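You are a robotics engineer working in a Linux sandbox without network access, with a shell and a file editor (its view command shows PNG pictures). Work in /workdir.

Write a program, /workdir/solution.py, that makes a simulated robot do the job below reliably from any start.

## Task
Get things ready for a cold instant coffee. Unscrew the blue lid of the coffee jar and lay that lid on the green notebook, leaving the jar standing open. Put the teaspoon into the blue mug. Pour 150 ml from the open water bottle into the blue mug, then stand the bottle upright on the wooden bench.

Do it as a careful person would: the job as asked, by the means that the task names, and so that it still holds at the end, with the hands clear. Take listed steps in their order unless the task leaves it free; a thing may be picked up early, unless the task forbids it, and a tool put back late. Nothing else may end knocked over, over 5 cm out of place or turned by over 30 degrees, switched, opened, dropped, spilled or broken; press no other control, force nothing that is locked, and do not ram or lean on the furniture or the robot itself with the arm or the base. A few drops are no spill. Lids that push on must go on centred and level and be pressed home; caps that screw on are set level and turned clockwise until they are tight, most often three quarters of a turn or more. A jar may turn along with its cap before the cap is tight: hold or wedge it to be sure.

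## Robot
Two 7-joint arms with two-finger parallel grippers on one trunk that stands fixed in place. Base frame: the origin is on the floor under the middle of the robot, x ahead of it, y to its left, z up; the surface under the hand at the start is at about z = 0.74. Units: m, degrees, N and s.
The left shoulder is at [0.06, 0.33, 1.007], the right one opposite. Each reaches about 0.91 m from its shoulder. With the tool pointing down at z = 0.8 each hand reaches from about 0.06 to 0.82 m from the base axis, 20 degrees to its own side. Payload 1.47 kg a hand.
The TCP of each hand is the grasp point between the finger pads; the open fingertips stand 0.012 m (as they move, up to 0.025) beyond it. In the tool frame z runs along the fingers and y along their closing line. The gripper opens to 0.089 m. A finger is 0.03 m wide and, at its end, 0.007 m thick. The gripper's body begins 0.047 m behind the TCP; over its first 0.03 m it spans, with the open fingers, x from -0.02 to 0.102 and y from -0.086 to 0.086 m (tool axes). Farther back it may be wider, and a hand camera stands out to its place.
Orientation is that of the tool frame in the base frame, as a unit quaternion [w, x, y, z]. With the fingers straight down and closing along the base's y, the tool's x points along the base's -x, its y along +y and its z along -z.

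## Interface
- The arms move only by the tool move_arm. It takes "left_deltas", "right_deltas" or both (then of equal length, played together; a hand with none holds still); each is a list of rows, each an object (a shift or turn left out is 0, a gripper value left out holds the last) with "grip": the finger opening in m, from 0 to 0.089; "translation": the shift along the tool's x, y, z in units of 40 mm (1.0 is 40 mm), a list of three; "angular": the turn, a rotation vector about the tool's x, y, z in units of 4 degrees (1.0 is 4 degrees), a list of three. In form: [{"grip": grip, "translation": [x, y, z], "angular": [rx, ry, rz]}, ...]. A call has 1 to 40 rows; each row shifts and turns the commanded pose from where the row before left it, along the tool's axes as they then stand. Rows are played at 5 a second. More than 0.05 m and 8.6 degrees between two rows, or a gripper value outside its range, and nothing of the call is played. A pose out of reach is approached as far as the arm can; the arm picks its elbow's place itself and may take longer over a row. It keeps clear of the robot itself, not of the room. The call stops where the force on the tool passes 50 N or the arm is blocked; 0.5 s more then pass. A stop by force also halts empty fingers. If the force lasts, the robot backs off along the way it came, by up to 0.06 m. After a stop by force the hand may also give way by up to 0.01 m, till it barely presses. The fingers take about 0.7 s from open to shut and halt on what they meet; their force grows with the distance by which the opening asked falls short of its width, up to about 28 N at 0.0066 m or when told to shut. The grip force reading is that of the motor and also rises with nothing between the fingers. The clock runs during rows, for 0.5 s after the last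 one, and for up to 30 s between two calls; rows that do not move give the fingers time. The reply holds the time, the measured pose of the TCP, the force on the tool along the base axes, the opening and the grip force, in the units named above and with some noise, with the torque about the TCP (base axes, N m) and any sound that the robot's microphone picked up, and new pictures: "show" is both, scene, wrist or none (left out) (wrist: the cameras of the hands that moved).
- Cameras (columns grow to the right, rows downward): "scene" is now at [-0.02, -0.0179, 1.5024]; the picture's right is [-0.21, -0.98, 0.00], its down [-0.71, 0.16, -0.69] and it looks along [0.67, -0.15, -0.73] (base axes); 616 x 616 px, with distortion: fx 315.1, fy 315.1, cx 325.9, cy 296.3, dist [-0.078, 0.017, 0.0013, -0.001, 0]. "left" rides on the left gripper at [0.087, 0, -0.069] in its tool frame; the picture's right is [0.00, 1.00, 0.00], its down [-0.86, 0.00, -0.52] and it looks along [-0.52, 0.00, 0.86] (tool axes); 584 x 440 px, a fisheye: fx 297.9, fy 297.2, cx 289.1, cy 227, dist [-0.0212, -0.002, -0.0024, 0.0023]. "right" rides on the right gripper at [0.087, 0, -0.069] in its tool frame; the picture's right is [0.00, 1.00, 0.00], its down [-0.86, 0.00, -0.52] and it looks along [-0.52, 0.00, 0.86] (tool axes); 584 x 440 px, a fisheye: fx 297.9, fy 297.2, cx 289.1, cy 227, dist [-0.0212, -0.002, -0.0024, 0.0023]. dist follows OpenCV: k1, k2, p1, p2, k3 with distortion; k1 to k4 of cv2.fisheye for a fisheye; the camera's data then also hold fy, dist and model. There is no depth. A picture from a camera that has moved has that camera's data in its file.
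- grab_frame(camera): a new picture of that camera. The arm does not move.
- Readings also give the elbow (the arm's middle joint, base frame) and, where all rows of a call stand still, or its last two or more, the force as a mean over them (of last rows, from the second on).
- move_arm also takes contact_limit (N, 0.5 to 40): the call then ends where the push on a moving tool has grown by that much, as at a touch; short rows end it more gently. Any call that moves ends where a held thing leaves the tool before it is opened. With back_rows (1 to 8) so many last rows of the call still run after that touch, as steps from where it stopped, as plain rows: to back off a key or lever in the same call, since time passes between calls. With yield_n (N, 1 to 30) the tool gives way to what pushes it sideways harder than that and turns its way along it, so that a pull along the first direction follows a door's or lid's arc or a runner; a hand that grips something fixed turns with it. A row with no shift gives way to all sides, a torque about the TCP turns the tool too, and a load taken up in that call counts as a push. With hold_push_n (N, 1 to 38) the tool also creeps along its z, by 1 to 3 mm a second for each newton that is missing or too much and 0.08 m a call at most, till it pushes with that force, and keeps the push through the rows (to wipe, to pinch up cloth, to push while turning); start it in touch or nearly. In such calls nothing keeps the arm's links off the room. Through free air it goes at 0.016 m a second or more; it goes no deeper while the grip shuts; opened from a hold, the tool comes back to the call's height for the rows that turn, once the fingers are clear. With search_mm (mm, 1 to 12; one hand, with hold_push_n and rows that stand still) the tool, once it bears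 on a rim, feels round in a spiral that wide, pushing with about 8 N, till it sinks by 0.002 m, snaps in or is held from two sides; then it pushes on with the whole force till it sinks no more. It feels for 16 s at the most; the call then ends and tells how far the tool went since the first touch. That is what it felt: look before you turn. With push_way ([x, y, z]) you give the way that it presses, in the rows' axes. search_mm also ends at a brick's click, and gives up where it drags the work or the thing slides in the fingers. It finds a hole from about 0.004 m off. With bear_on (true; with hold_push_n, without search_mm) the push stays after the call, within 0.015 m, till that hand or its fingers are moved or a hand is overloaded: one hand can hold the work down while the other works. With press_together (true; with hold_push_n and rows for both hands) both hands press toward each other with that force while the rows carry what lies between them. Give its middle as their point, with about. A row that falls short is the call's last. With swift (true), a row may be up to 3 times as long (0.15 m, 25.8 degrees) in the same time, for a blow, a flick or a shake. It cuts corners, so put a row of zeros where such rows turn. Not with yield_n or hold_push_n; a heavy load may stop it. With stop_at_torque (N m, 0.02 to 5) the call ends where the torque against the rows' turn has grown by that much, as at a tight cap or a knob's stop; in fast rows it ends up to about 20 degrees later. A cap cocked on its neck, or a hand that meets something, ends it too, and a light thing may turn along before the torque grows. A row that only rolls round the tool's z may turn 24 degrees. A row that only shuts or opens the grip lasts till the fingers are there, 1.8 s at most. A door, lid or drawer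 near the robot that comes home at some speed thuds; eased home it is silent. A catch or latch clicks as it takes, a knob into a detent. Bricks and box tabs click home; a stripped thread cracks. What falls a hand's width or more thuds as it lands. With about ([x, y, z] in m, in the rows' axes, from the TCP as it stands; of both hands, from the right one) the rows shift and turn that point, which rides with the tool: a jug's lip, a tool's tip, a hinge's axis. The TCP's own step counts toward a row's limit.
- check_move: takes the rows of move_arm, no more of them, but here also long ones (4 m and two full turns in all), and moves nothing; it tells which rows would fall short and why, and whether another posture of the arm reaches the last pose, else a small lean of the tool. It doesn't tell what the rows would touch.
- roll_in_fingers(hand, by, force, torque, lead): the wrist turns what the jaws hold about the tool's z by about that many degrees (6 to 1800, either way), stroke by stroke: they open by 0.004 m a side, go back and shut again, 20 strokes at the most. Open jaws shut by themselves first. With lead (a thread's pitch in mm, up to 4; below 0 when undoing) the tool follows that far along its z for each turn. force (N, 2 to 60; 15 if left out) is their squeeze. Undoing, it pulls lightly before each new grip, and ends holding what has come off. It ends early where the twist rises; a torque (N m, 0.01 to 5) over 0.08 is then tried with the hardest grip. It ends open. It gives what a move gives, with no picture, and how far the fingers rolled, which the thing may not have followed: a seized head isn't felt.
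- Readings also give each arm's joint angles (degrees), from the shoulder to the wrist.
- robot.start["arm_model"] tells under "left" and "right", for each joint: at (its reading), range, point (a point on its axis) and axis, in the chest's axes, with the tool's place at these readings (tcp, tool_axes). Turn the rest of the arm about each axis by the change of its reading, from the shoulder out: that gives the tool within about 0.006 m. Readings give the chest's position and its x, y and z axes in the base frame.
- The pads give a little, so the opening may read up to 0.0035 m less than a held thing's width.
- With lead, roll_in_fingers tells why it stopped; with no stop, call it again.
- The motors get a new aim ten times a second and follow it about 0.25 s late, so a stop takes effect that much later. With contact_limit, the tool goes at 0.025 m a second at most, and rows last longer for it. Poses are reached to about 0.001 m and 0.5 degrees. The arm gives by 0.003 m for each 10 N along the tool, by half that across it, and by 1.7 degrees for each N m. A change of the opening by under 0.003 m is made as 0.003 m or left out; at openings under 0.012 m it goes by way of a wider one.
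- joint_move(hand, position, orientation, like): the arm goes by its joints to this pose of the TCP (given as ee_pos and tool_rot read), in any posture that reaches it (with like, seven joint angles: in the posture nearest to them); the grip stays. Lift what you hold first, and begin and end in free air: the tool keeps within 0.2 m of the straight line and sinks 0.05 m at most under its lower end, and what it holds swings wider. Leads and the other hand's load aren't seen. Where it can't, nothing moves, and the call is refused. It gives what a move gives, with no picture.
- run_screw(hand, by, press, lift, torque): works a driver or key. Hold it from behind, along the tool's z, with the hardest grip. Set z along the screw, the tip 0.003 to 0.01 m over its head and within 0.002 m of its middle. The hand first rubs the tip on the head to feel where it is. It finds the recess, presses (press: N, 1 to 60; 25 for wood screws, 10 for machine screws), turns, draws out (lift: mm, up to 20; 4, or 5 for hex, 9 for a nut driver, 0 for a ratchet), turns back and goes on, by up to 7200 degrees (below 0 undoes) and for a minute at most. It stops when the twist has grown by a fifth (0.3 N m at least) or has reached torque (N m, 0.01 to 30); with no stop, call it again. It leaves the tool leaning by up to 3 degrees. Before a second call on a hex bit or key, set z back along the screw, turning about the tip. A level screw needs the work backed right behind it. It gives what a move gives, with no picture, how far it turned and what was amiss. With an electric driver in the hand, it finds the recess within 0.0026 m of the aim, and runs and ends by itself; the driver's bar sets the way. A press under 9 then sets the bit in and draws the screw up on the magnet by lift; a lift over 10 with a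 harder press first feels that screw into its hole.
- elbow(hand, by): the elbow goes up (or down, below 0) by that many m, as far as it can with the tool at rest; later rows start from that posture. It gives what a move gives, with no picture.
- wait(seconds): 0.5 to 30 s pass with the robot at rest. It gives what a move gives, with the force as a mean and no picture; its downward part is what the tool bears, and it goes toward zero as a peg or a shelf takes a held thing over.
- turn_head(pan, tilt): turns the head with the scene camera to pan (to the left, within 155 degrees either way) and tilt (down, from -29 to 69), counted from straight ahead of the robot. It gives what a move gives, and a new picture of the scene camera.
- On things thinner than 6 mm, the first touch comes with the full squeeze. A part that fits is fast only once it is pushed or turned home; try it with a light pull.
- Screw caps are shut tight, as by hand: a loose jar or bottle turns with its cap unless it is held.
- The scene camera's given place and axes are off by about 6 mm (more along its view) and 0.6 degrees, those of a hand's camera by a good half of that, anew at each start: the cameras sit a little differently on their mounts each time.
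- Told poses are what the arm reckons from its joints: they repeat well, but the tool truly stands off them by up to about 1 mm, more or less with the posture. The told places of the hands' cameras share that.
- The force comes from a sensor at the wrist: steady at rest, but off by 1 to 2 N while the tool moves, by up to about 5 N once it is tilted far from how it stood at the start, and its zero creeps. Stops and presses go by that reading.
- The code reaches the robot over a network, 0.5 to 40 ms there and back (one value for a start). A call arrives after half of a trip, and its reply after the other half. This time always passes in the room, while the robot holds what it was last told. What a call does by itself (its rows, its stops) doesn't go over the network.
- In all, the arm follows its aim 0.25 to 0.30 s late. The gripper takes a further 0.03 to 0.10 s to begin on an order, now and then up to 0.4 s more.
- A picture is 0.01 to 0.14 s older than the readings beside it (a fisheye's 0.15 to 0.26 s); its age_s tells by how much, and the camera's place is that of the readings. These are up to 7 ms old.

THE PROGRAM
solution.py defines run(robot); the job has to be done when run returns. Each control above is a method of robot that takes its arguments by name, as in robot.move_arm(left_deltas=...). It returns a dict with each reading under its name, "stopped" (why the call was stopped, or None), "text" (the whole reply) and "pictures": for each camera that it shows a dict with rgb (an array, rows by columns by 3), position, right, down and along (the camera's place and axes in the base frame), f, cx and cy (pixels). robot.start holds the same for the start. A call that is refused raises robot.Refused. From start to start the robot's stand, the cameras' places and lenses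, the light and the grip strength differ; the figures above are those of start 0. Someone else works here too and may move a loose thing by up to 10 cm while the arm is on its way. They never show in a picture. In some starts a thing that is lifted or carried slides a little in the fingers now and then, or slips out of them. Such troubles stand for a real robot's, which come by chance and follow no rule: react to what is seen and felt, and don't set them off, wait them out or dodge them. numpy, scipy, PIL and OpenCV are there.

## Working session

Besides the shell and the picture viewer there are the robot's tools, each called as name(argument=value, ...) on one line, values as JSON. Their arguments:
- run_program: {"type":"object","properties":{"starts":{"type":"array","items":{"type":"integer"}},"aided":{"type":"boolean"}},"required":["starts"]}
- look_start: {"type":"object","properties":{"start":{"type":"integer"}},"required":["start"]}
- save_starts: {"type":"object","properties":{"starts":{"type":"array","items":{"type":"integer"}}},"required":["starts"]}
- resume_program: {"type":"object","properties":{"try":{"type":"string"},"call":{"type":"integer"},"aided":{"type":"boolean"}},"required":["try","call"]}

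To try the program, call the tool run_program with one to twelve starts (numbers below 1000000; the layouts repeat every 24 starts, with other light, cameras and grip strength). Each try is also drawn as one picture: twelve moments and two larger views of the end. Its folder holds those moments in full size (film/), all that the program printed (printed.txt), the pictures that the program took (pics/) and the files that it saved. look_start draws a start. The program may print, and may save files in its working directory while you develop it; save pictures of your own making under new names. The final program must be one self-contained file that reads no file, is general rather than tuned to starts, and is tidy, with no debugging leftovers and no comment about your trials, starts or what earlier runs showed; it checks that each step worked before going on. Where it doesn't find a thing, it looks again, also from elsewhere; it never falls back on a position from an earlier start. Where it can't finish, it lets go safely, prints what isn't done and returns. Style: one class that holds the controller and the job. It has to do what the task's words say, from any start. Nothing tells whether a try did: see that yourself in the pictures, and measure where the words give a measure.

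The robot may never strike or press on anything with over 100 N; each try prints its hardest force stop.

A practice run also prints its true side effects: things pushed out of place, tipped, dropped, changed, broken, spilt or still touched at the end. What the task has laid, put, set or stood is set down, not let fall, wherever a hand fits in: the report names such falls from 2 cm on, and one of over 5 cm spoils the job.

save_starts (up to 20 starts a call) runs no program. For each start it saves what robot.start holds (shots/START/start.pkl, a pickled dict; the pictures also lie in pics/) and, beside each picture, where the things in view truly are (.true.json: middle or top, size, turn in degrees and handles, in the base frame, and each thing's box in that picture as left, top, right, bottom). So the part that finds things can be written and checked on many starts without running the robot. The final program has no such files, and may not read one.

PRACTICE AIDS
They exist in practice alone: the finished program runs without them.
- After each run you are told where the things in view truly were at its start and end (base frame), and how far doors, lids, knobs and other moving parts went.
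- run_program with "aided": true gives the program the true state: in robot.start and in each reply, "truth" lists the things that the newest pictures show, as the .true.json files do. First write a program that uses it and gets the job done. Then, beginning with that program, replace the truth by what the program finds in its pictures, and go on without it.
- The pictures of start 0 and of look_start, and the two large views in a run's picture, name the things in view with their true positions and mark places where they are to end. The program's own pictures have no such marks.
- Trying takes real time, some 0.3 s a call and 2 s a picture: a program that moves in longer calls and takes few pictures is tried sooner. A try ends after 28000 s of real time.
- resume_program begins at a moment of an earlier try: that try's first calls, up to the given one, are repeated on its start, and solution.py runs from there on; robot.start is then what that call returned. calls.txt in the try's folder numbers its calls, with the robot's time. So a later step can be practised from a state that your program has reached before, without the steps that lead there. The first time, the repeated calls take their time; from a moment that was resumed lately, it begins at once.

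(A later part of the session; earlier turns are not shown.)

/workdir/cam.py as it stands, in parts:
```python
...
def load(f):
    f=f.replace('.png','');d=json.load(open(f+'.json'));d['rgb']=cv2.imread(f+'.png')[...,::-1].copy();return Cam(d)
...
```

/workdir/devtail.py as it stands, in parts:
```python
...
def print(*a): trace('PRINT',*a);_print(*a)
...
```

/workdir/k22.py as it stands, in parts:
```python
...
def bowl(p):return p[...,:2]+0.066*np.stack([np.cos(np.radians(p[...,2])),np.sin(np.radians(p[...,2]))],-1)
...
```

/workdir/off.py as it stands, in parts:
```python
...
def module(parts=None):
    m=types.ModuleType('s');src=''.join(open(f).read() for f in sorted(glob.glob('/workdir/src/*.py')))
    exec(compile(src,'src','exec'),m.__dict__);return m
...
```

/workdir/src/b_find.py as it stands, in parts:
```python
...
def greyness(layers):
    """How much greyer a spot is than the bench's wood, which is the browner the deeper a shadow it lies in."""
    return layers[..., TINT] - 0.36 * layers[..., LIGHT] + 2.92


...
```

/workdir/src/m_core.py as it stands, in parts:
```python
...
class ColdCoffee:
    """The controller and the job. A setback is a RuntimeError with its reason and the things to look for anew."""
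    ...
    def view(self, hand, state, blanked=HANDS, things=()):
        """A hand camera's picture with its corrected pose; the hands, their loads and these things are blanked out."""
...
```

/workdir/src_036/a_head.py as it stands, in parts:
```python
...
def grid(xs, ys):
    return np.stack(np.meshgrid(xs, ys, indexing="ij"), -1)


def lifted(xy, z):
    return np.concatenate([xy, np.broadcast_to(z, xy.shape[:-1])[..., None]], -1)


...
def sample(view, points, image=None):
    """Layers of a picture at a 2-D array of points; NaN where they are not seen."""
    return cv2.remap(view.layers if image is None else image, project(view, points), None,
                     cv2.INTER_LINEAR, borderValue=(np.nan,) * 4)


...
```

run_program(starts=[0,1,2,3], aided=true)

```text
start 0: the program ran to its end; ended at 1702 s after 2280 calls; force stops 0; side effects: none; picture: runs/045_start0/film.png
truly, at the start (base frame, m): coffee jar middle [0.34, -0.03, 0.821], turned -90.0 degrees; teaspoon middle [0.33, 0.15, 0.747], turned -90.0 degrees; mug middle [0.35, -0.218, 0.787], turned -90.0 degrees; water bottle middle [0.54, -0.05, 0.846], turned -90.0 degrees; work bench top [0.735, 0.17, 0.74], turned -90.0 degrees; lid middle [0.34, -0.03, 0.893], turned -90.0 degrees; half-built keyboard middle [0.525, 0.24, 0.75], turned -87.0 degrees; letter keycap middle [0.521, 0.311, 0.768], turned -90.0 degrees; letter keycap middle [0.52, 0.33, 0.768], turned -90.0 degrees; letter keycap middle [0.54, 0.317, 0.768], turned -90.0 degrees; letter keycap middle [0.519, 0.349, 0.768], turned -90.0 degrees; letter keycap middle [0.539, 0.336, 0.768], turned -90.0 degrees; letter keycap middle [0.538, 0.355, 0.768], turned -90.0 degrees; red key switch middle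 [0.642, 0.185, 0.749], turned -96.0 degrees; red key switch middle [0.648, 0.153, 0.749], turned -85.0 degrees; notebook middle [0.58, -0.23, 0.747], turned -90.0 degrees
truly, at the end (base frame, m): coffee jar middle [0.34, -0.03, 0.821], turned -90.0 degrees; teaspoon middle [0.482, 0.162, 0.76], turned -139.0 degrees; mug middle [0.35, -0.218, 0.787], turned -90.0 degrees; water bottle middle [0.54, -0.05, 0.846], turned -90.0 degrees; work bench top [0.735, 0.17, 0.74], turned -90.0 degrees; lid middle [0.34, -0.03, 0.893], turned -90.0 degrees; letter keycap middle [0.521, 0.311, 0.768], turned -90.0 degrees; letter keycap middle [0.52, 0.33, 0.768], turned -90.0 degrees; letter keycap middle [0.519, 0.349, 0.768], turned -90.0 degrees; letter keycap middle [0.54, 0.317, 0.768], turned -90.0 degrees; letter keycap middle [0.539, 0.336, 0.768], turned -90.0 degrees; letter keycap middle [0.538, 0.355, 0.768], turned -90.0 degrees; half-built keyboard middle [0.525, 0.24, 0.75], turned -87.0 degrees; notebook middle [0.58, -0.23, 0.747], turned -90.0 degrees; stubby screwdriver middle [0.495, 0.46, 0.756], turned -55.0 degrees; letter keycap middle [0.634, 0.293, 0.749], turned -78.0 degrees
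truly, parts that move: alt key socket slides from 0 (shut) to 0 (open) mm: -0 at the start, -0 to -0 on the way, -0 at the end; fn key socket slides from 0 (shut) to 0 (open) mm: -0 at the start, -0 to -0 on the way, -0 at the end; ctrl key socket slides from 0 (shut) to 0 (open) mm: -0 at the start, -0 to -0 on the way, -0 at the end; comma key socket slides from 0 (shut) to 0 (open) mm: -0 at the start, -0 to -0 on the way, -0 at the end; dot key socket slides from 0 (shut) to 0 (open) mm: -0 at the start, -0 to -0 on the way, -0 at the end; slash key socket slides from 0 (shut) to 0 (open) mm: -0 at the start, -0 to -0 on the way, -0 at the end; left key socket slides from 0 (shut) to 0 (open) mm: -0 at the start, -0 to -0 on the way, -0 at the end; letter l key socket slides from 0 (shut) to 0 (open) mm: -0 at the start, -0 to -0 on the way, -0 at the end
Trying again: the spoon is not where it was.
Trying again: the spoon has slipped out of the fingers.
Trying again: the spoon has slipped out of the fingers.
Trying again: the spoon has slipped out of the fingers.
Trying again: the spoon is not in the fingers.
Trying again: the spoon is not in the fingers.
Trying again: the spoon is not in the fingers.
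Trying again: the spoon is not in the fingers.
Trying again: the spoon is not in the fingers.
Trying again: the spoon is not to be seen.
Trying again: the spoon is not to be seen.
FAILED ('the spoon is not to be seen',) drops left 1

start 1: the program ran to its end; ended at 990 s after 633 calls; force stops 0; side effects: teaspoon is still touched; picture: runs/045_start1/film.png
truly, at the start (base frame, m): coffee jar middle [0.34, 0.07, 0.821], turned -90.0 degrees; teaspoon middle [0.33, 0.25, 0.747], turned -90.0 degrees; mug middle [0.35, -0.118, 0.787], turned -90.0 degrees; water bottle middle [0.54, 0.05, 0.846], turned -90.0 degrees; work bench top [0.735, 0.27, 0.74], turned -90.0 degrees; lid middle [0.34, 0.07, 0.893], turned -90.0 degrees; notebook middle [0.58, -0.13, 0.747], turned -90.0 degrees
truly, at the end (base frame, m): coffee jar middle [0.34, 0.07, 0.821], turned -90.0 degrees; teaspoon middle [0.182, 0.047, 0.747], turned 19.0 degrees; mug middle [0.35, -0.118, 0.787], turned -90.0 degrees; water bottle middle [0.54, 0.05, 0.846], turned -90.0 degrees; work bench top [0.735, 0.27, 0.74], turned -90.0 degrees; lid middle [0.34, 0.07, 0.893], turned -90.0 degrees; half-built keyboard middle [0.525, 0.34, 0.75], turned -87.0 degrees; letter keycap middle [0.521, 0.411, 0.768], turned -90.0 degrees; letter keycap middle [0.52, 0.43, 0.768], turned -90.0 degrees; letter keycap middle [0.54, 0.417, 0.768], turned -90.0 degrees; letter keycap middle [0.519, 0.449, 0.768], turned -90.0 degrees; letter keycap middle [0.539, 0.436, 0.768], turned -90.0 degrees; letter keycap middle [0.538, 0.455, 0.768], turned -90.0 degrees; notebook middle [0.58, -0.13, 0.747], turned -90.0 degrees; red key switch middle [0.642, 0.285, 0.749], turned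 -96.0 degrees; red key switch middle [0.638, 0.319, 0.749], turned -118.0 degrees
truly, parts that move: right key socket slides from 0 (shut) to 0 (open) mm: -0 at the start, -0 to -0 on the way, -0 at the end; down key socket slides from 0 (shut) to 0 (open) mm: -0 at the start, -0 to -0 on the way, -0 at the end; left key socket slides from 0 (shut) to 0 (open) mm: -0 at the start, -0 to -0 on the way, -0 at the end; ctrl key socket slides from 0 (shut) to 0 (open) mm: -0 at the start, -0 to -0 on the way, -0 at the end; end key socket slides from 0 (shut) to 0 (open) mm: -0 at the start, -0 to -0 on the way, -0 at the end; up key socket slides from 0 (shut) to 0 (open) mm: -0 at the start, -0 to -0 on the way, -0 at the end; shift key socket slides from 0 (shut) to 0 (open) mm: -0 at the start, -0 to -0 on the way, -0 at the end; fn key socket slides from 0 (shut) to 0 (open) mm: -0 at the start, -0 to -0 on the way, -0 at the end
Trying again: the spoon has slipped out of the fingers.
Trying again: the spoon has slipped out of the fingers.
Trying again: the spoon is not where it was.
Trying again: the spoon is not where it was.
Trying again: the spoon is not where it was.
Trying again: the spoon is not where it was.
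Trying again: the spoon is not where it was.
Trying again: the spoon is not where it was.
Trying again: the spoon is not where it was.
Trying again: the spoon is not where it was.
Trying again: the spoon is not where it was.
FAILED ('the spoon has slipped out of the fingers', 'spoon') drops left 0

start 2: the program ran to its end; ended at 3558 s after 2296 calls; force stops 0; side effects: none; picture: runs/045_start2/film.png
truly, at the start (base frame, m): coffee jar middle [0.34, 0.02, 0.821], turned -90.0 degrees; teaspoon middle [0.33, 0.2, 0.747], turned -90.0 degrees; mug middle [0.35, -0.168, 0.787], turned -90.0 degrees; water bottle middle [0.54, 0.0, 0.846], turned -90.0 degrees; work bench top [0.735, 0.22, 0.74], turned -90.0 degrees; lid middle [0.34, 0.02, 0.893], turned -90.0 degrees; half-built keyboard middle [0.525, 0.29, 0.75], turned -87.0 degrees; letter keycap middle [0.521, 0.361, 0.768], turned -90.0 degrees; letter keycap middle [0.52, 0.38, 0.768], turned -90.0 degrees; letter keycap middle [0.54, 0.367, 0.768], turned -90.0 degrees
truly, at the end (base frame, m): coffee jar middle [0.34, 0.02, 0.821], turned -90.0 degrees; teaspoon middle [0.589, 0.133, 0.759], turned -140.0 degrees; mug middle [0.35, -0.168, 0.787], turned -90.0 degrees; water bottle middle [0.54, 0.0, 0.846], turned -90.0 degrees; work bench top [0.735, 0.22, 0.74], turned -90.0 degrees; lid middle [0.34, 0.02, 0.893], turned -90.0 degrees; letter keycap middle [0.521, 0.361, 0.768], turned -90.0 degrees; letter keycap middle [0.52, 0.38, 0.768], turned -90.0 degrees; half-built keyboard middle [0.525, 0.29, 0.75], turned -87.0 degrees; letter keycap middle [0.54, 0.367, 0.768], turned -90.0 degrees; letter keycap middle [0.519, 0.399, 0.768], turned -90.0 degrees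; letter keycap middle [0.539, 0.386, 0.768], turned -90.0 degrees; letter keycap middle [0.538, 0.405, 0.768], turned -90.0 degrees; notebook middle [0.58, -0.18, 0.747], turned -90.0 degrees; red key switch middle [0.638, 0.269, 0.749], turned -118.0 degrees; red key switch middle [0.642, 0.235, 0.749], turned -96.0 degrees
truly, parts that move: ctrl key socket slides from 0 (shut) to 0 (open) mm: -0 at the start, -0 to -0 on the way, -0 at the end; fn key socket slides from 0 (shut) to 0 (open) mm: -0 at the start, -0 to -0 on the way, -0 at the end; left key socket slides from 0 (shut) to 0 (open) mm: -0 at the start, -0 to -0 on the way, -0 at the end; alt key socket slides from 0 (shut) to 0 (open) mm: -0 at the start, -0 to -0 on the way, -0 at the end; down key socket slides from 0 (shut) to 0 (open) mm: -0 at the start, -0 to -0 on the way, -0 at the end; shift key socket slides from 0 (shut) to 0 (open) mm: -0 at the start, -0 to -0 on the way, -0 at the end; slash key socket slides from 0 (shut) to 0 (open) mm: -0 at the start, -0 to -0 on the way, -0 at the end; right key socket slides from 0 (shut) to 0 (open) mm: -0 at the start, -0 to -0 on the way, -0 at the end
Trying again: the spoon has slipped out of the fingers.
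Trying again: the spoon has slipped out of the fingers.
Trying again: the spoon is not to be seen.
Trying again: the spoon is not to be seen.
Trying again: the spoon is not to be seen.
Trying again: the spoon is not to be seen.
Trying again: the spoon is not to be seen.
Trying again: the spoon is not to be seen.
Trying again: the spoon is not to be seen.
Trying again: the spoon is not to be seen.
Trying again: the spoon is not to be seen.
FAILED ('the spoon is not to be seen',) drops left 1

start 3: the program ran to its end; ended at 758 s after 489 calls; force stops 0; side effects: none; picture: runs/045_start3/film.png
truly, at the start (base frame, m): coffee jar middle [0.34, -0.03, 0.821], turned -90.0 degrees; teaspoon middle [0.33, 0.15, 0.747], turned -90.0 degrees; mug middle [0.35, -0.218, 0.787], turned -90.0 degrees; water bottle middle [0.54, -0.05, 0.846], turned -90.0 degrees; work bench top [0.735, 0.17, 0.74], turned -90.0 degrees; lid middle [0.34, -0.03, 0.893], turned -90.0 degrees; half-built keyboard middle [0.525, 0.24, 0.75], turned -87.0 degrees; letter keycap middle [0.521, 0.311, 0.768], turned -90.0 degrees; letter keycap middle [0.52, 0.33, 0.768], turned -90.0 degrees; letter keycap middle [0.54, 0.317, 0.768], turned -90.0 degrees; notebook middle [0.58, -0.23, 0.747], turned -90.0 degrees; letter keycap middle [0.539, 0.336, 0.768], turned -90.0 degrees; letter keycap middle [0.519, 0.349, 0.768], turned -90.0 degrees
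truly, at the end (base frame, m): coffee jar middle [0.34, -0.03, 0.821], turned -90.0 degrees; teaspoon middle [0.263, 0.196, 0.747], turned -85.0 degrees; mug middle [0.35, -0.218, 0.787], turned -90.0 degrees; water bottle middle [0.54, -0.05, 0.846], turned -90.0 degrees; work bench top [0.735, 0.17, 0.74], turned -90.0 degrees; lid middle [0.34, -0.03, 0.893], turned -90.0 degrees; switch stem middle [0.482, 0.33, 0.761], slid to -0.0 (shut 0.0, open 0.003); switch stem middle [0.505, 0.263, 0.761], slid to -0.0 (shut 0.0, open 0.003); switch stem middle [0.504, 0.282, 0.761], slid to -0.0 (shut 0.0, open 0.003); switch stem middle [0.503, 0.301, 0.761], slid to -0.0 (shut 0.0, open 0.003); switch stem middle [0.502, 0.32, 0.761], slid to -0.0 (shut 0.0, open 0.003); switch stem middle [0.481, 0.354, 0.761], slid to -0.0 (shut 0.0, open 0.003); letter keycap middle [0.521, 0.311, 0.768], turned -90.0 degrees; switch stem middle [0.501, 0.339, 0.761], slid to -0.0 (shut 0.0, open 0.003); letter keycap middle [0.52, 0.33, 0.768], turned -90.0 degrees; switch stem middle [0.523, 0.273, 0.761], slid to -0.0 (shut 0.0, open 0.003)
truly, parts that move: alt key socket slides from 0 (shut) to 0 (open) mm: -0 at the start, -0 to -0 on the way, -0 at the end; fn key socket slides from 0 (shut) to 0 (open) mm: -0 at the start, -0 to -0 on the way, -0 at the end; comma key socket slides from 0 (shut) to 0 (open) mm: -0 at the start, -0 to -0 on the way, -0 at the end; ctrl key socket slides from 0 (shut) to 0 (open) mm: -0 at the start, -0 to -0 on the way, -0 at the end; dot key socket slides from 0 (shut) to 0 (open) mm: -0 at the start, -0 to -0 on the way, -0 at the end; slash key socket slides from 0 (shut) to 0 (open) mm: -0 at the start, -0 to -0 on the way, -0 at the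 end; left key socket slides from 0 (shut) to 0 (open) mm: -0 at the start, -0 to -0 on the way, -0 at the end; letter l key socket slides from 0 (shut) to 0 (open) mm: -0 at the start, -0 to -0 on the way, -0 at the end
Trying again: the spoon is not where it was.
Trying again: the spoon is not in the fingers.
Trying again: the spoon is not in the fingers.
Trying again: the spoon is not in the fingers.
Trying again: the spoon is not in the fingers.
Trying again: the spoon is not in the fingers.
Trying again: the spoon is not in the fingers.
Trying again: the spoon is not in the fingers.
Trying again: the spoon is not in the fingers.
Trying again: the spoon is not in the fingers.
Trying again: the spoon is not in the fingers.
FAILED ('the spoon is not in the fingers', 'spoon') drops left 3
```

```bash
cd /workdir; for n in 3 0 1 2; do echo "=== $n"; grep -E "TRUTH|DROP|PINCH|PRINT|lower|check_spoon|stays|STOP|HEARD" runs/045_start$n/trace.txt | grep -v "changed by as much" | cut -c1-170 | awk '{k=$2 $3 $4; c[k]++; if (c[k]<=7) print}' | head -48; done
```

```text
=== 3
20 TRUTH before pinch [0.33, 0.15, 0.747] -90.000 0 [0.74, 0.754] [[0.33, 0.169, 0.747]]
20 PINCH True [  0.3312   0.1732 -86.0397]
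29 stays spoon NO
30 PRINT Trying again: the spoon is not where it was.
55 TRUTH before pinch [0.263, 0.196, 0.747] -85.000 0 [0.74, 0.754] [[0.261, 0.215, 0.747]]
55 PINCH True [  0.2618   0.2156 -85.2691]
67 lower left False [0.2613 0.2217 0.8502]
71 PRINT Trying again: the spoon is not in the fingers.
96 TRUTH before pinch [0.263, 0.196, 0.747] -85.000 0 [0.74, 0.754] [[0.261, 0.215, 0.747]]
96 PINCH True [  0.2608   0.2146 -84.2146]
108 lower left False [0.26   0.2212 0.8644]
112 PRINT Trying again: the spoon is not in the fingers.
137 TRUTH before pinch [0.263, 0.196, 0.747] -85.000 0 [0.74, 0.754] [[0.261, 0.215, 0.747]]
137 PINCH True [  0.2608   0.2152 -84.4737]
149 lower left False [0.2596 0.2213 0.8617]
153 PRINT Trying again: the spoon is not in the fingers.
178 TRUTH before pinch [0.263, 0.196, 0.747] -85.000 0 [0.74, 0.754] [[0.261, 0.215, 0.747]]
178 PINCH True [  0.261    0.215  -84.6871]
190 lower left False [0.2604 0.2212 0.8594]
194 PRINT Trying again: the spoon is not in the fingers.
219 TRUTH before pinch [0.263, 0.196, 0.747] -85.000 0 [0.74, 0.754] [[0.261, 0.215, 0.747]]
219 PINCH True [  0.2615   0.2135 -85.0317]
231 lower left False [0.2605 0.2203 0.8574]
235 PRINT Trying again: the spoon is not in the fingers.
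260 TRUTH before pinch [0.263, 0.196, 0.747] -85.000 0 [0.74, 0.754] [[0.261, 0.215, 0.747]]
260 PINCH True [  0.2614   0.2143 -85.0072]
272 lower left False [0.2611 0.2208 0.8557]
276 PRINT Trying again: the spoon is not in the fingers.
313 lower left False [0.2604 0.2196 0.8628]
481 PRINT FAILED ('the spoon is not in the fingers', 'spoon') drops left 3
482 TRUTH end [0.263, 0.196, 0.747] -85.000 0 [0.74, 0.754] [[0.261, 0.215, 0.747]]
=== 0
20 TRUTH before pinch [0.33, 0.15, 0.747] -90.000 0 [0.74, 0.754] [[0.33, 0.169, 0.747]]
20 PINCH True [  0.3332   0.1716 -86.4573]
31 stays spoon NO
32 PRINT Trying again: the spoon is not where it was.
57 TRUTH before pinch [0.314, 0.242, 0.747] -89.000 18 [0.736, 0.759] [[0.313, 0.261, 0.747]]
57 PINCH True [  0.3143   0.2651 -86.2569]
69 lower left True [0.3155 0.2713 0.768 ]
72 PINCHED left 0.008 [ 0.0468 -0.7069 -0.7058]
80 DROP 0.831 left [ 0.3939 -0.1113  0.9685]
81 HEARD thud
83 PRINT Trying again: the spoon has slipped out of the fingers.
107 TRUTH before pinch [0.47, -0.061, 0.747] -134.000 13 [0.737, 0.758] [[0.483, -0.046, 0.747]]
107 PINCH True [   0.4816   -0.0503 -133.1034]
118 TRUTH before pinch [0.47, -0.061, 0.747] -134.000 13 [0.737, 0.758] [[0.483, -0.046, 0.747]]
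118 PINCH False [   0.4816   -0.0503 -133.1034]
124 lower left True [ 0.4572 -0.0766  0.7646]
127 PINCHED left 0.006 [ 0.0053 -0.0021 -1.    ]
132 lower left True [0.3222 0.0892 0.7658]
155 TRUTH before pinch [0.321, 0.1, 0.747] -122.000 18 [0.736, 0.759] [[0.332, 0.117, 0.747]]
155 PINCH True [   0.3328    0.1167 -122.8886]
167 lower left True [0.3364 0.1222 0.7682]
170 PINCHED left 0.007 [-0.3817 -0.5894 -0.712 ]
173 STOP stopped in row 17 (left hand): the held thing left the tool; the commanded pose is now the
175 PRINT Trying again: the spoon has slipped out of the fingers.
204 TRUTH before pinch [0.396, 0.156, 0.747] -149.000 13 [0.737, 0.758] [[0.412, 0.166, 0.747]]
204 PINCH True [   0.4117    0.1652 -146.8614]
216 lower left True [0.4129 0.1668 0.7686]
219 PINCHED left 0.007 [-0.4765 -0.3123 -0.8219]
237 DROP 0.394 left [0.3824 0.0873 1.0189]
238 HEARD thud
240 PRINT Trying again: the spoon has slipped out of the fingers.
414 check_spoon True
422 TRUTH before pinch [0.482, 0.162, 0.76] -139.000 14 [0.735, 0.784] [[0.496, 0.174, 0.764]]
422 PINCH True [ 0.4186  0.4594 17.631 ]
469 PINCH False [ 0.4186  0.4594 17.631 ]
496 lower left True [0.4043 0.4548 0.765 ]
500 PRINT Trying again: the spoon is not in the fingers.
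645 check_spoon True
653 PINCH True [ 0.4196  0.4542 19.3774]
700 PINCH False [ 0.4196  0.4542 19.3774]
727 lower left True [0.406  0.449  0.7653]
731 PRINT Trying again: the spoon is not in the fingers.
876 check_spoon True
931 PINCH False [ 0.4198  0.4543 19.3737]
962 PRINT Trying again: the spoon is not in the fingers.
1107 check_spoon True
1162 PINCH False [ 0.4175  0.4565 20.6868]
1338 check_spoon True
=== 1
20 TRUTH before pinch [0.33, 0.25, 0.747] -90.000 0 [0.74, 0.754] [[0.33, 0.269, 0.747]]
20 PINCH True [  0.3298   0.2685 -89.0983]
32 lower left True [0.3303 0.2751 0.7682]
35 PINCHED left 0.007 [ 0.0112 -0.7057 -0.7084]
43 DROP 0.876 left [ 0.3758 -0.0417  0.9696]
44 HEARD thud
46 PRINT Trying again: the spoon has slipped out of the fingers.
74 TRUTH before pinch [0.487, -0.005, 0.747] -164.000 0 [0.74, 0.754] [[0.506, 0.0, 0.747]]
74 PINCH True [   0.5065   -0.0009 -161.7199]
85 TRUTH before pinch [0.487, -0.005, 0.747] -164.000 0 [0.74, 0.754] [[0.506, 0.0, 0.747]]
85 PINCH False [   0.5065   -0.0009 -161.7199]
91 lower left True [ 0.4734 -0.0119  0.7651]
95 PINCHED left 0.006 [ 0.0039  0.0006 -1.    ]
100 lower left True [0.31   0.1826 0.7733]
123 TRUTH before pinch [0.316, 0.187, 0.747] -150.000 5 [0.739, 0.755] [[0.333, 0.196, 0.747]]
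123 PINCH True [   0.3341    0.1969 -151.399 ]
135 lower left True [0.3404 0.2004 0.768 ]
138 PINCHED left 0.007 [-0.6216 -0.3366 -0.7073]
145 DROP 0.266 left [0.3345 0.1794 0.9697]
146 HEARD thud
148 PRINT Trying again: the spoon has slipped out of the fingers.
172 TRUTH before pinch [0.284, 0.155, 0.748] 27.000 176 [0.737, 0.759] [[0.267, 0.146, 0.749]]
172 PINCH True [ 0.2688  0.1452 31.9839]
183 stays spoon NO
184 PRINT Trying again: the spoon is not where it was.
213 TRUTH before pinch [0.284, 0.155, 0.748] 27.000 176 [0.737, 0.759] [[0.267, 0.146, 0.749]]
213 PINCH True [ 0.27    0.1468 30.2378]
223 STOP stopped in row 1 (right hand): the arm was blocked (arm near the robot's body); the comman
224 PRINT Trying again: the spoon is not where it was.
265 TRUTH before pinch [0.284, 0.155, 0.748] 27.000 176 [0.737, 0.759] [[0.267, 0.146, 0.749]]
265 PINCH True [ 0.2681  0.1453 30.92  ]
275 STOP stopped in row 1 (right hand): the arm was blocked (forearm on the robot's body); the comm
276 STOP stopped in row 1 (right hand): the arm was blocked (forearm on the robot's body); the comm
276 PRINT Trying again: the spoon is not where it was.
305 PINCH True [ 0.2676  0.145  30.9147]
315 STOP stopped in row 1 (right hand): the arm was blocked (arm near the robot's body); the comman
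316 PRINT Trying again: the spoon is not where it was.
367 STOP stopped in row 1 (right hand): the arm was blocked (forearm on the robot's body); the comm
368 PRINT Trying again: the spoon is not where it was.
419 STOP stopped in row 1 (right hand): the arm was blocked (forearm on the robot's body); the comm
459 STOP stopped in row 1 (right hand): the arm was blocked (arm near the robot's body); the comman
605 lower right True [0.2634 0.1427 0.7675]
608 PINCHED right 0.007 [ 0.6125  0.3507 -0.7084]
620 DROP 0.742 right [0.2418 0.0784 0.9699]
621 HEARD thud
623 PRINT FAILED ('the spoon has slipped out of the fingers', 'spoon') drops left 0
624 TRUTH end [0.182, 0.047, 0.747] 19.000 18 [0.736, 0.759] [[0.164, 0.041, 0.747]]
=== 2
20 TRUTH before pinch [0.33, 0.2, 0.747] -90.000 0 [0.74, 0.754] [[0.33, 0.219, 0.747]]
20 PINCH True [  0.3288   0.2192 -88.9561]
32 lower left True [0.329  0.2258 0.768 ]
35 PINCHED left 0.007 [ 0.0119 -0.7044 -0.7097]
42 DROP 0.572 left [0.4298 0.0509 0.9689]
43 HEARD thud
45 PRINT Trying again: the spoon has slipped out of the fingers.
69 TRUTH before pinch [0.543, 0.088, 0.747] -164.000 5 [0.739, 0.755] [[0.562, 0.094, 0.747]]
69 PINCH True [   0.5607    0.0927 -164.8271]
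81 lower left True [0.5673 0.0946 0.768 ]
84 PINCHED left 0.007 [-0.6828 -0.1884 -0.706 ]
94 DROP 0.341 left [0.4558 0.1064 0.97  ]
95 HEARD thud
97 PRINT Trying again: the spoon has slipped out of the fingers.
140 check_spoon False
207 check_spoon False
261 check_spoon False
299 check_spoon False
299 PRINT Trying again: the spoon is not to be seen.
337 check_spoon False
400 check_spoon False
538 check_spoon False
538 PRINT Trying again: the spoon is not to be seen.
731 PRINT Trying again: the spoon is not to be seen.
947 PRINT Trying again: the spoon is not to be seen.
1194 PRINT Trying again: the spoon is not to be seen.
2289 PRINT FAILED ('the spoon is not to be seen',) drops left 1
2290 TRUTH end [0.589, 0.133, 0.759] -140.000 14 [0.735, 0.783] [[0.603, 0.145, 0.763]]
```

```bash
cd /workdir; python3 - <<'E'
import pickle,numpy as np
log,ex=pickle.load(open('runs/045_start3/log.pkl','rb'))
for s in log[54:72]:
    if s['call']=='check_move': print(s['n'],'CHECK',s['text'][:400].replace('\n',' | '))
    else: print(s['n'],s['call'],s['opts'],s['left_ee_pos'],s['left_joint angles'],s['left_elbow'],s['stopped'],[l for l in s['text'].split('\n') if 'short' in l or 'reach' in l])
log,ex=pickle.load(open('runs/045_start1/log.pkl','rb'))
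for s in log[214:225]+log[268:277]:
    if s['call']=='check_move': print(s['n'],'CHECK',s['text'][:300].replace('\n',' | '))
    else: print(s['n'],s['call'],s['right_ee_pos'],s['right_joint angles'],s['right_elbow'],s['stopped'],s.get('stops so far'))
st=pickle.load(open('shots/0/start.pkl','rb'))
print(st['arm_model']['left'])
E
```

```text
54 move_arm {'left_deltas': 2, 'right_deltas': 2, 'show': 'wrist'} [0.3701, 0.26, 1.0801] [22.7, -31.5, -7.3, 127.0, -3.8, 84.3, -163.2] [-0.038, 0.378, 1.2839] None []
55 move_arm {'left_deltas': 2, 'right_deltas': 2, 'show': 'wrist'} [0.3701, 0.26, 1.0801] [22.7, -31.5, -7.3, 127.0, -3.8, 84.3, -163.2] [-0.038, 0.378, 1.2839] None []
56 move_arm {'left_deltas': 1} [0.3701, 0.26, 1.0801] [22.7, -31.5, -7.3, 127.0, -3.8, 84.3, -163.2] [-0.038, 0.378, 1.2839] None []
57 CHECK every row is in reach
58 move_arm {'left_deltas': 7} [0.328, 0.2457, 1.0038] [16.6, -35.2, -11.0, 142.4, 12.2, 78.5, -140.3] [-0.0589, 0.3759, 1.276] None []
59 move_arm {'left_deltas': 11, 'contact_limit': 12} [0.2614, 0.2217, 0.8858] [-17.2, -50.0, 3.5, 177.0, 50.1, 71.9, -125.1] [-0.121, 0.271, 1.2361] None []
60 move_arm {'left_deltas': 2, 'show': 'wrist'} [0.2613, 0.2217, 0.8859] [-17.1, -50.0, 3.4, 177.0, 50.1, 71.9, -125.1] [-0.121, 0.271, 1.2361] None []
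61 move_arm {'left_deltas': 2, 'contact_limit': 8} [0.2611, 0.2218, 0.8573] [-34.8, -45.4, 24.4, 177.0, 63.1, 77.2, -137.9] [-0.0711, 0.2119, 1.2471] None ["left hand out of reach, approached as far as the arm can: row 2 (row 2: the arm would meet the robot's body; short by 0.008 m and 0.0 degrees)"]
62 move_arm {'left_deltas': 2, 'show': 'wrist'} [0.2611, 0.2218, 0.8575] [-34.8, -45.5, 24.4, 177.0, 63.1, 77.3, -137.9] [-0.0719, 0.2119, 1.2471] None []
63 move_arm {'left_deltas': 2, 'contact_limit': 8} [0.2611, 0.2218, 0.8575] [-34.8, -45.5, 24.4, 177.0, 63.1, 77.3, -137.9] [-0.0719, 0.2119, 1.2471] None ["left hand out of reach, approached as far as the arm can: row 1 (row 1: the arm would meet the robot's body; short by 0.023 m and 0.0 degrees)"]
64 move_arm {'left_deltas': 2, 'show': 'wrist'} [0.2611, 0.2218, 0.8575] [-34.8, -45.5, 24.4, 177.0, 63.1, 77.3, -137.9] [-0.0719, 0.2119, 1.2471] None []
65 move_arm {'left_deltas': 3, 'contact_limit': 8} [0.2611, 0.2218, 0.8575] [-34.8, -45.5, 24.4, 177.0, 63.1, 77.3, -137.9] [-0.0719, 0.2119, 1.2471] None ["left hand out of reach, approached as far as the arm can: row 1 (row 1: the arm would meet the robot's body; short by 0.027 m and 0.0 degrees)"]
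66 move_arm {'left_deltas': 2, 'show': 'wrist'} [0.2611, 0.2218, 0.8575] [-34.8, -45.5, 24.4, 177.0, 63.1, 77.3, -137.9] [-0.0719, 0.2119, 1.2471] None []
67 move_arm {'left_deltas': 10, 'contact_limit': 3} [0.2613, 0.2217, 0.8502] [-31.8, -42.7, 22.2, 177.4, 63.1, 73.6, -138.5] [-0.068, 0.227, 1.2552] None []
68 move_arm {'left_deltas': 1} [0.2613, 0.2216, 0.8515] [-31.8, -43.0, 22.1, 177.4, 62.9, 73.9, -138.2] [-0.0689, 0.2271, 1.2539] None []
69 move_arm {'left_deltas': 1} [0.2613, 0.2216, 0.8516] [-31.8, -43.0, 22.1, 177.4, 62.9, 73.9, -138.2] [-0.0689, 0.2271, 1.2539] None []
70 move_arm {'left_deltas': 1} [0.2613, 0.2216, 0.8516] [-31.8, -43.0, 22.1, 177.4, 62.9, 73.9, -138.2] [-0.0689, 0.2271, 1.2539] None []
71 move_arm {'left_deltas': 2, 'contact_limit': 8} [0.2614, 0.2226, 0.8858] [-32.2, -50.7, 18.2, 175.4, 57.2, 81.3, -131.4] [-0.0961, 0.2119, 1.2311] None []
214 move_arm [0.3699, -0.2599, 1.0801] [20.1, -31.3, -5.4, 127.0, -2.8, 84.3, -164.2] [-0.0391, -0.3721, 1.2852] None None
215 CHECK every row is in reach
216 move_arm [0.2635, 0.1421, 0.992] [-11.6, -59.1, 79.9, 135.2, 55.6, 30.2, 7.3] [-0.1711, -0.2301, 1.1647] None None
217 move_arm [0.2646, 0.1438, 0.8861] [-21.8, -47.9, 102.8, 139.2, 54.3, 7.2, 13.6] [-0.1299, -0.199, 1.195] None None
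218 move_arm [0.2644, 0.1437, 0.8861] [-21.8, -47.8, 102.8, 139.2, 54.3, 7.2, 13.5] [-0.1299, -0.199, 1.195] None None
219 move_arm [0.2647, 0.1432, 0.8488] [-30.3, -42.9, 112.8, 141.2, 40.9, -2.7, 25.9] [-0.101, -0.18, 1.208] None None
220 move_arm [0.2649, 0.1431, 0.849] [-30.3, -42.9, 112.8, 141.2, 40.9, -2.7, 25.8] [-0.101, -0.18, 1.208] None None
221 move_arm [0.2639, 0.1438, 0.8124] [-37.6, -43.8, 117.3, 143.1, 13.6, -9.4, 51.4] [-0.0861, -0.1591, 1.2019] None None
222 move_arm [0.2639, 0.1436, 0.8124] [-37.6, -43.7, 117.2, 143.2, 13.6, -9.4, 51.4] [-0.0861, -0.1591, 1.2019] None None
223 move_arm [0.2638, 0.1437, 0.8126] [-37.6, -43.7, 117.5, 143.1, 14.7, -9.4, 50.5] [-0.0861, -0.1591, 1.2019] stopped in row 1 (right hand): the arm was blocked (arm near the robot's body); the commanded pose is now the measured one 1
224 move_arm [0.2642, 0.1429, 0.8852] [-23.3, -38.1, 100.1, 143.9, 13.5, 0.8, 45.2] [-0.0921, -0.2079, 1.232] None 1
268 move_arm [0.2623, 0.1413, 0.9921] [-10.0, -54.5, 79.9, 136.3, 49.2, 26.6, 11.4] [-0.1611, -0.2389, 1.1841] None 1
269 move_arm [0.2619, 0.1417, 0.8855] [-21.0, -49.0, 102.8, 139.1, 61.0, 7.9, 7.2] [-0.135, -0.2, 1.1901] None 1
270 move_arm [0.262, 0.1416, 0.8857] [-21.0, -49.1, 102.7, 139.1, 61.0, 7.9, 7.2] [-0.135, -0.2, 1.1901] None 1
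271 move_arm [0.2618, 0.1427, 0.8494] [-30.5, -41.7, 113.8, 141.5, 44.1, -4.0, 22.2] [-0.0971, -0.182, 1.2119] None 1
272 move_arm [0.2617, 0.1425, 0.8494] [-30.4, -41.6, 113.7, 141.6, 44.1, -4.0, 22.1] [-0.0971, -0.182, 1.2119] None 1
273 move_arm [0.2634, 0.1416, 0.8123] [-38.0, -43.2, 119.2, 143.5, 20.9, -10.7, 44.7] [-0.084, -0.1591, 1.2029] None 1
274 move_arm [0.2633, 0.1415, 0.8123] [-38.0, -43.1, 119.2, 143.5, 20.9, -10.7, 44.7] [-0.084, -0.1591, 1.2029] None 1
275 move_arm [0.2683, 0.1394, 0.8144] [-39.3, -42.5, 122.0, 142.4, 33.2, -10.9, 33.3] [-0.0808, -0.1569, 1.2041] stopped in row 1 (right hand): the arm was blocked (forearm on the robot's body); the commanded pose is now the measured one 2
276 move_arm [0.2688, 0.1391, 0.8147] [-39.3, -42.5, 121.9, 142.4, 33.3, -10.9, 33.3] [-0.0808, -0.1569, 1.2041] stopped in row 1 (right hand): the arm was blocked (forearm on the robot's body); the commanded pose is now the measured one 3
{'at': [40.36, -20.35, -5.57, 118.74, -2.08, 81.57, -144.62], 'range': [[-175.0, 175.0], [-116.0, 118.0], [-175.0, 175.0], [-3.0, 181.0], [-175.0, 175.0], [-95.0, 178.0], [-175.0, 175.0]], 'point': [[0.06, 0.33, 0.0], [0.06, 0.33, 0.0], [-0.0176, 0.396, 0.2747], [0.023, 0.3681, 0.2929], [0.3099, 0.1673, 0.319], [0.3099, 0.1673, 0.319], [0.3719, 0.1235, 0.2219]], 'axis': [[0.0, 0.0, -1.0], [0.6476, 0.762, 0.0], [0.265, -0.2252, -0.9376], [0.5752, 0.8173, -0.0338], [-0.806, 0.5733, 0.1474], [0.5798, 0.8147, 0.002], [-0.0005, -0.0021, 1.0]], 'slides': [False, False, False, False, False, False, False], 'tcp': [0.3719, 0.1238, 0.0722], 'tool_axes': [[-1.0, 0.001, -0.0005], [0.001, 1.0, 0.0021], [0.0005, 0.0021, -1.0]]}
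```

```bash
cd /workdir; sed -n '/^240 /,/^422 /p' runs/045_start0/trace.txt | grep -E "locate|check_spoon" | cut -c1-120; echo; sed -n '/^97 /,/^299 /p' runs/045_start2/trace.txt | grep -E "locate|check_spoon" | cut -c1-120
cat > k32.py <<'E'
from off import *
import pickle
def load(run,upto):
    log,ex=pickle.load(open(f'{run}/log.pkl','rb'))
    files={h:sorted(glob.glob(f'{run}/pics/*_{h}.png'),key=lambda f:int(os.path.basename(f).split('_')[0])) for h in('left','right')};k={'left':0,'right':0};out=[]
    for st in log[:upto]:
        for h in('left','right'):
            if h in st['pictures']:
                while np.abs(np.array(json.load(open(files[h][k[h]][:-3]+'json'))['position'])-st['pictures'][h]['position']).max()>2e-4:k[h]+=1
                st['pictures'][h]['rgb']=cv2.imread(files[h][k[h]])[...,::-1].copy();st['pictures'][h]['file']=files[h][k[h]];k[h]+=1
        if st['pictures']:out.append(st)
    return out,ex
if __name__=='__main__':
    for run,lo,hi in(('runs/045_start0',240,420),('runs/045_start2',97,300)):
        out,ex=load(run,hi); print([(s['n'],''.join(h[0] for h in s['pictures'])) for s in out if s['n']>lo])
E
python3 k32.py
```

```text
256 locate spoon 4 0.150 [ 0.4469  0.0602 90.2328] 0.408 [ 64. -27.]
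256 locate spoon 2 0.150 [ 0.447   0.0603 90.4222] 0.401 [ 64. -27.]
256 locate spoon 2 0.150 [ 0.4468  0.0601 90.1004] 0.415 [ 64. -27.]
256 locate spoon 4 0.150 [ 0.4469  0.0602 90.2328] 0.408 [ 64. -27.]
260 locate spoon 1 0.100 [ 0.4485  0.0712 87.0405] 0.516 [ 2. 11.]
263 locate spoon 2 0.100 [ 0.4491  0.0706 88.4236] 0.515 [ 1. -1.]
267 locate spoon 2 0.020 [ 0.4492  0.0708 88.1125] 0.510 [0. 0.]
267 locate spoon 2 0.020 [ 0.4492  0.0708 88.1125] 0.510 [0. 0.]
271 locate spoon 1 0.100 [ 0.4489  0.0623 87.4486] 0.442 [2. 2.]
276 locate spoon 2 0.100 [ 0.4497  0.0631 88.9014] 0.393 [1. 1.]
403 locate spoon 4 0.400 [  0.5105   0.4396 118.2577] 0.384 [ 91. 260.]
403 locate spoon 2 0.400 [   0.3528    0.2473 -174.294 ] 0.401 [-67.  67.]
403 locate spoon 2 0.400 [  0.5099   0.4389 117.7216] 0.380 [ 90. 259.]
403 locate spoon 4 0.400 [  0.5105   0.4396 118.2577] 0.384 [ 91. 260.]
407 locate spoon 1 0.100 [ 0.4162  0.4595 12.6146] 0.530 [-94.  20.]
410 locate spoon 2 0.100 [ 0.4186  0.4593 17.6696] 0.554 [ 2. -0.]
414 locate spoon 2 0.020 [ 0.4186  0.4594 17.631 ] 0.552 [-0.  0.]
414 check_spoon True
421 locate mug 2 0.045 [ 0.3499 -0.2006] 0.815 [1. 0.]
421 locate bottle 2 0.045 [ 0.5423 -0.0499] 0.887 [1. 1.]

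116 locate spoon 4 0.150 [  0.3137  -0.0518 164.0209] 0.263 [-142. -158.]
116 locate spoon 2 0.150 [  0.5721   0.1356 176.6791] 0.272 [116.  29.]
116 locate spoon 2 0.150 [  0.3142  -0.0529 161.7672] 0.436 [-142. -159.]
116 locate spoon 4 0.150 [  0.3137  -0.0518 164.0209] 0.263 [-142. -158.]
120 locate spoon 1 0.100 [ 0.2744 -0.1014 -1.1549] 0.311 [-39. -50.]
123 locate spoon 2 0.100 [  0.3116  -0.0576 -22.8739] 0.273 [37. 44.]
127 locate spoon 2 0.020 [  0.3112  -0.0574 -22.9905] 0.273 [-0.  0.]
127 locate spoon 2 0.020 [  0.3112  -0.0574 -22.9905] 0.273 [-0.  0.]
131 locate spoon 1 0.100 [ 0.2465 -0.0951 -8.5542] 0.377 [-67. -43.]
136 locate spoon 2 0.100 [ 0.3048 -0.1031 -3.4735] 0.364 [58. -8.]
140 locate spoon 2 0.020 [ 0.3049 -0.1019 -4.4617] 0.372 [0. 1.]
140 locate spoon 2 0.020 [ 0.3049 -0.1019 -4.4617] 0.372 [0. 1.]
140 check_spoon False
181 locate spoon 6 0.250 [  0.3158   0.2252 179.491 ] 0.277 [-140.  119.]
181 locate spoon 3 0.250 [   0.6136    0.1418 -150.0349] 0.397 [158.  36.]
181 locate spoon 3 0.250 [  0.3576  -0.0598 162.1933] 0.315 [ -98. -166.]
181 locate spoon 6 0.250 [  0.3158   0.2252 179.491 ] 0.277 [-140.  119.]
185 locate spoon 1 0.100 [ 0.2851  0.2362 17.849 ] 0.281 [-31.  11.]
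188 locate spoon 2 0.100 [ 0.2852  0.2363 17.695 ] 0.275 [0. 0.]
192 locate spoon 2 0.020 [ 0.2854  0.2358 18.1873] 0.272 [ 0. -0.]
192 locate spoon 2 0.020 [ 0.2854  0.2358 18.1873] 0.272 [ 0. -0.]
196 locate spoon 1 0.100 [ 0.3027  0.2629 50.2656] 0.235 [-13.  38.]
199 locate spoon 2 0.100 [   0.3008    0.2627 -130.1612] 0.233 [-2. -0.]
207 locate spoon 2 0.020 [   0.3014    0.263  -130.1773] 0.233 [1. 0.]
207 locate spoon 2 0.020 [   0.3014    0.263  -130.1773] 0.233 [1. 0.]
207 check_spoon False
223 locate spoon 4 0.400 [   0.6111    0.1438 -143.8205] 0.317 [191. -36.]
223 locate spoon 2 0.400 [   0.3084    0.234  -177.4453] 0.398 [-112.   54.]
223 locate spoon 2 0.400 [   0.6054    0.1389 -142.9312] 0.422 [185. -41.]
223 locate spoon 4 0.400 [   0.6111    0.1438 -143.8205] 0.317 [191. -36.]
227 locate spoon 1 0.100 [   0.6064    0.1446 -142.6191] 0.474 [-5.  1.]
230 locate spoon 2 0.100 [   0.6097    0.1474 -140.5078] 0.416 [3. 3.]
234 locate spoon 2 0.020 [   0.6096    0.1473 -140.5408] 0.418 [-0. -0.]
234 locate spoon 2 0.020 [   0.6096    0.1473 -140.5408] 0.418 [-0. -0.]
238 locate spoon 1 0.100 [   0.5988    0.1484 -134.1082] 0.372 [-12.   5.]
257 locate spoon 2 0.100 [   0.6046    0.1532 -131.7288] 0.391 [6. 5.]
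261 locate spoon 2 0.020 [   0.6046    0.153  -132.0731] 0.385 [-0. -0.]
261 locate spoon 2 0.020 [   0.6046    0.153  -132.0731] 0.385 [-0. -0.]
261 check_spoon False
277 locate spoon 4 0.400 [  0.4418   0.0395 172.5656] 0.211 [ 22. 220.]
277 locate spoon 2 0.400 [   0.6029    0.1421 -142.4094] 0.373 [183. 322.]
277 locate spoon 2 0.400 [  0.3707  -0.2227 150.7097] 0.311 [-49. -43.]
277 locate spoon 4 0.400 [  0.4418   0.0395 172.5656] 0.211 [ 22. 220.]
281 locate spoon 1 0.100 [   0.4472    0.0467 -179.1696] 0.404 [5. 7.]
284 locate spoon 2 0.100 [  0.4438  -0.0216 162.8779] 0.406 [ -3. -68.]
288 locate spoon 2 0.020 [  0.444   -0.0213 163.4092] 0.408 [0. 0.]
288 locate spoon 2 0.020 [  0.444   -0.0213 163.4092] 0.408 [0. 0.]
292 locate spoon 1 0.100 [  0.429   -0.0327 162.1538] 0.405 [-13. -72.]
295 locate spoon 2 0.100 [ 0.3093 -0.1032 -5.6115] 0.445 [-120.  -71.]
299 locate spoon 2 0.020 [ 0.3093 -0.104  -4.7212] 0.452 [ 0. -1.]
[(245, 'rl'), (250, 'rl'), (260, 'l'), (263, 'l'), (271, 'r'), (276, 'r'), (392, 'rl'), (397, 'rl'), (407, 'l'), (410, 'l')]
[(102, 'rl'), (107, 'rl'), (120, 'r'), (123, 'r'), (131, 'l'), (136, 'l'), (161, 'rl'), (166, 'rl'), (175, 'rl'), (185, 'l'), (188, 'l'), (196, 'r'), (199, 'r'), (212, 'rl'), (217, 'rl'), (227, 'l'), (230, 'l'), (238, 'r'), (257, 'r'), (266, 'rl'), (271, 'rl'), (281, 'l'), (284, 'l'), (292, 'r'), (295, 'r')]
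```

```bash
cd /workdir; python3 - <<'E'
from k32 import *
S=module()
a,_=load('runs/045_start0',420);b,_=load('runs/045_start2',300)
A={s['n']:s for s in a};B={s['n']:s for s in b}
sel=[A[260]['pictures']['left'],A[271]['pictures']['right'],A[407]['pictures']['left'],B[227]['pictures']['left'],B[238]['pictures']['right'],B[107]['pictures']['left']]
ims=[(255*(p['rgb']/255.)**0.7).astype(np.uint8)[...,::-1] for p in sel]
cv2.imwrite('v/a.png',np.vstack([np.hstack(ims[:3]),np.hstack(ims[3:])]))
E
```

```text
(no output)
```

View /workdir/v/a.png

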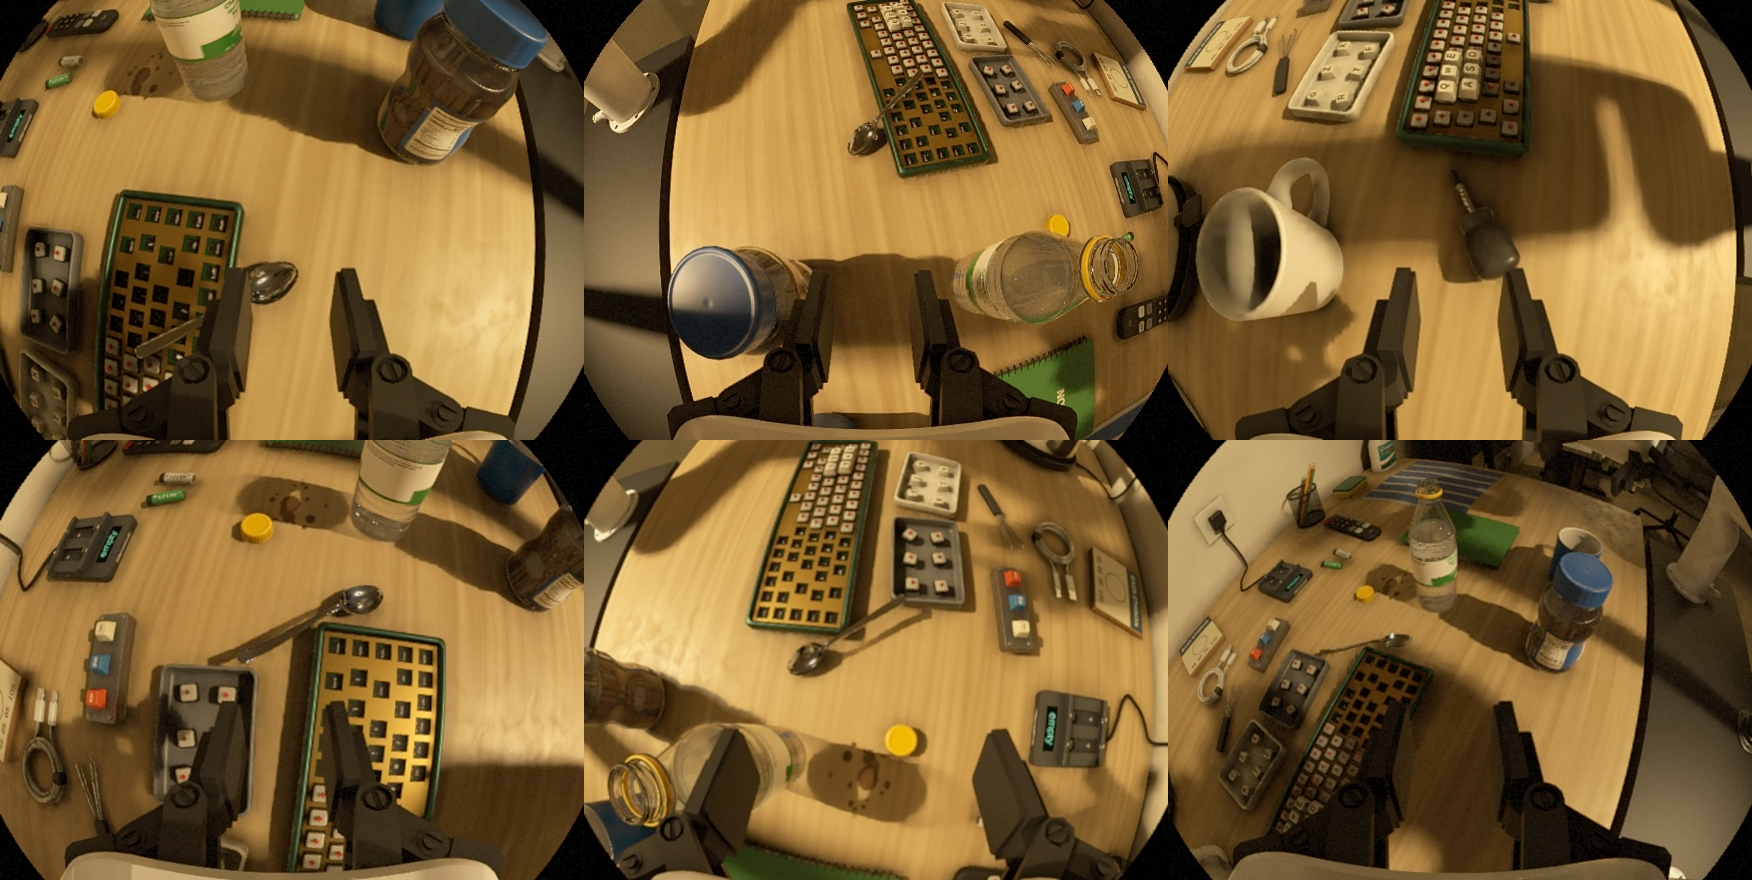

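```bash
cd /workdir; cat > k33.py <<'E'
from k32 import *
S=module()
def ctrl(run,upto):
    out,ex=load(run,upto)
    c=S.ColdCoffee(types.SimpleNamespace(start=out[0]));c.mount=ex['mount'];c.gains=ex['gains']
    return c,out
if __name__=='__main__':
  ims=[]
  for run,bowl in(('runs/045_start0',(0.446,0.131)),('runs/045_start2',(0.553,0.102))):
    c,out=ctrl(run,25)
    views=[c.view(h,s) for s in out[:4] for h in S.HANDS]
    cl=out[-1]['mem']['clutter']
    xs=np.arange(0.8,0.16,-0.001);ys=np.arange(0.62,-0.5,-0.001)
    P=S.lifted(S.grid(xs,ys),0.75)
    rgb=np.nanmedian([S.sample(v,P,v.rgb) for v in views],0)
    g=np.nanmedian([S.greyness(S.sample(v,P)) for v in views],0)
    im=(255*np.clip(np.nan_to_num(rgb)/255,0,1)**0.6).astype(np.uint8)[...,::-1].copy()
    for x,y in cl: cv2.circle(im,(int((0.62-y)*1000),int((0.8-x)*1000)),1,(0,0,255),-1)
    cv2.circle(im,(int((0.62-bowl[1])*1000),int((0.8-bowl[0])*1000)),15,(255,0,0),1)
    gi=cv2.cvtColor((255*np.clip(np.nan_to_num(g)/0.6+0.2,0,1)).astype(np.uint8),cv2.COLOR_GRAY2BGR)
    ims.append(np.hstack([im,gi]))
  cv2.imwrite('v/a.png',cv2.resize(np.vstack(ims),None,fx=0.8,fy=0.8,interpolation=cv2.INTER_AREA))
E
python3 k33.py 2>/dev/null
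```

```text
(no output)
```

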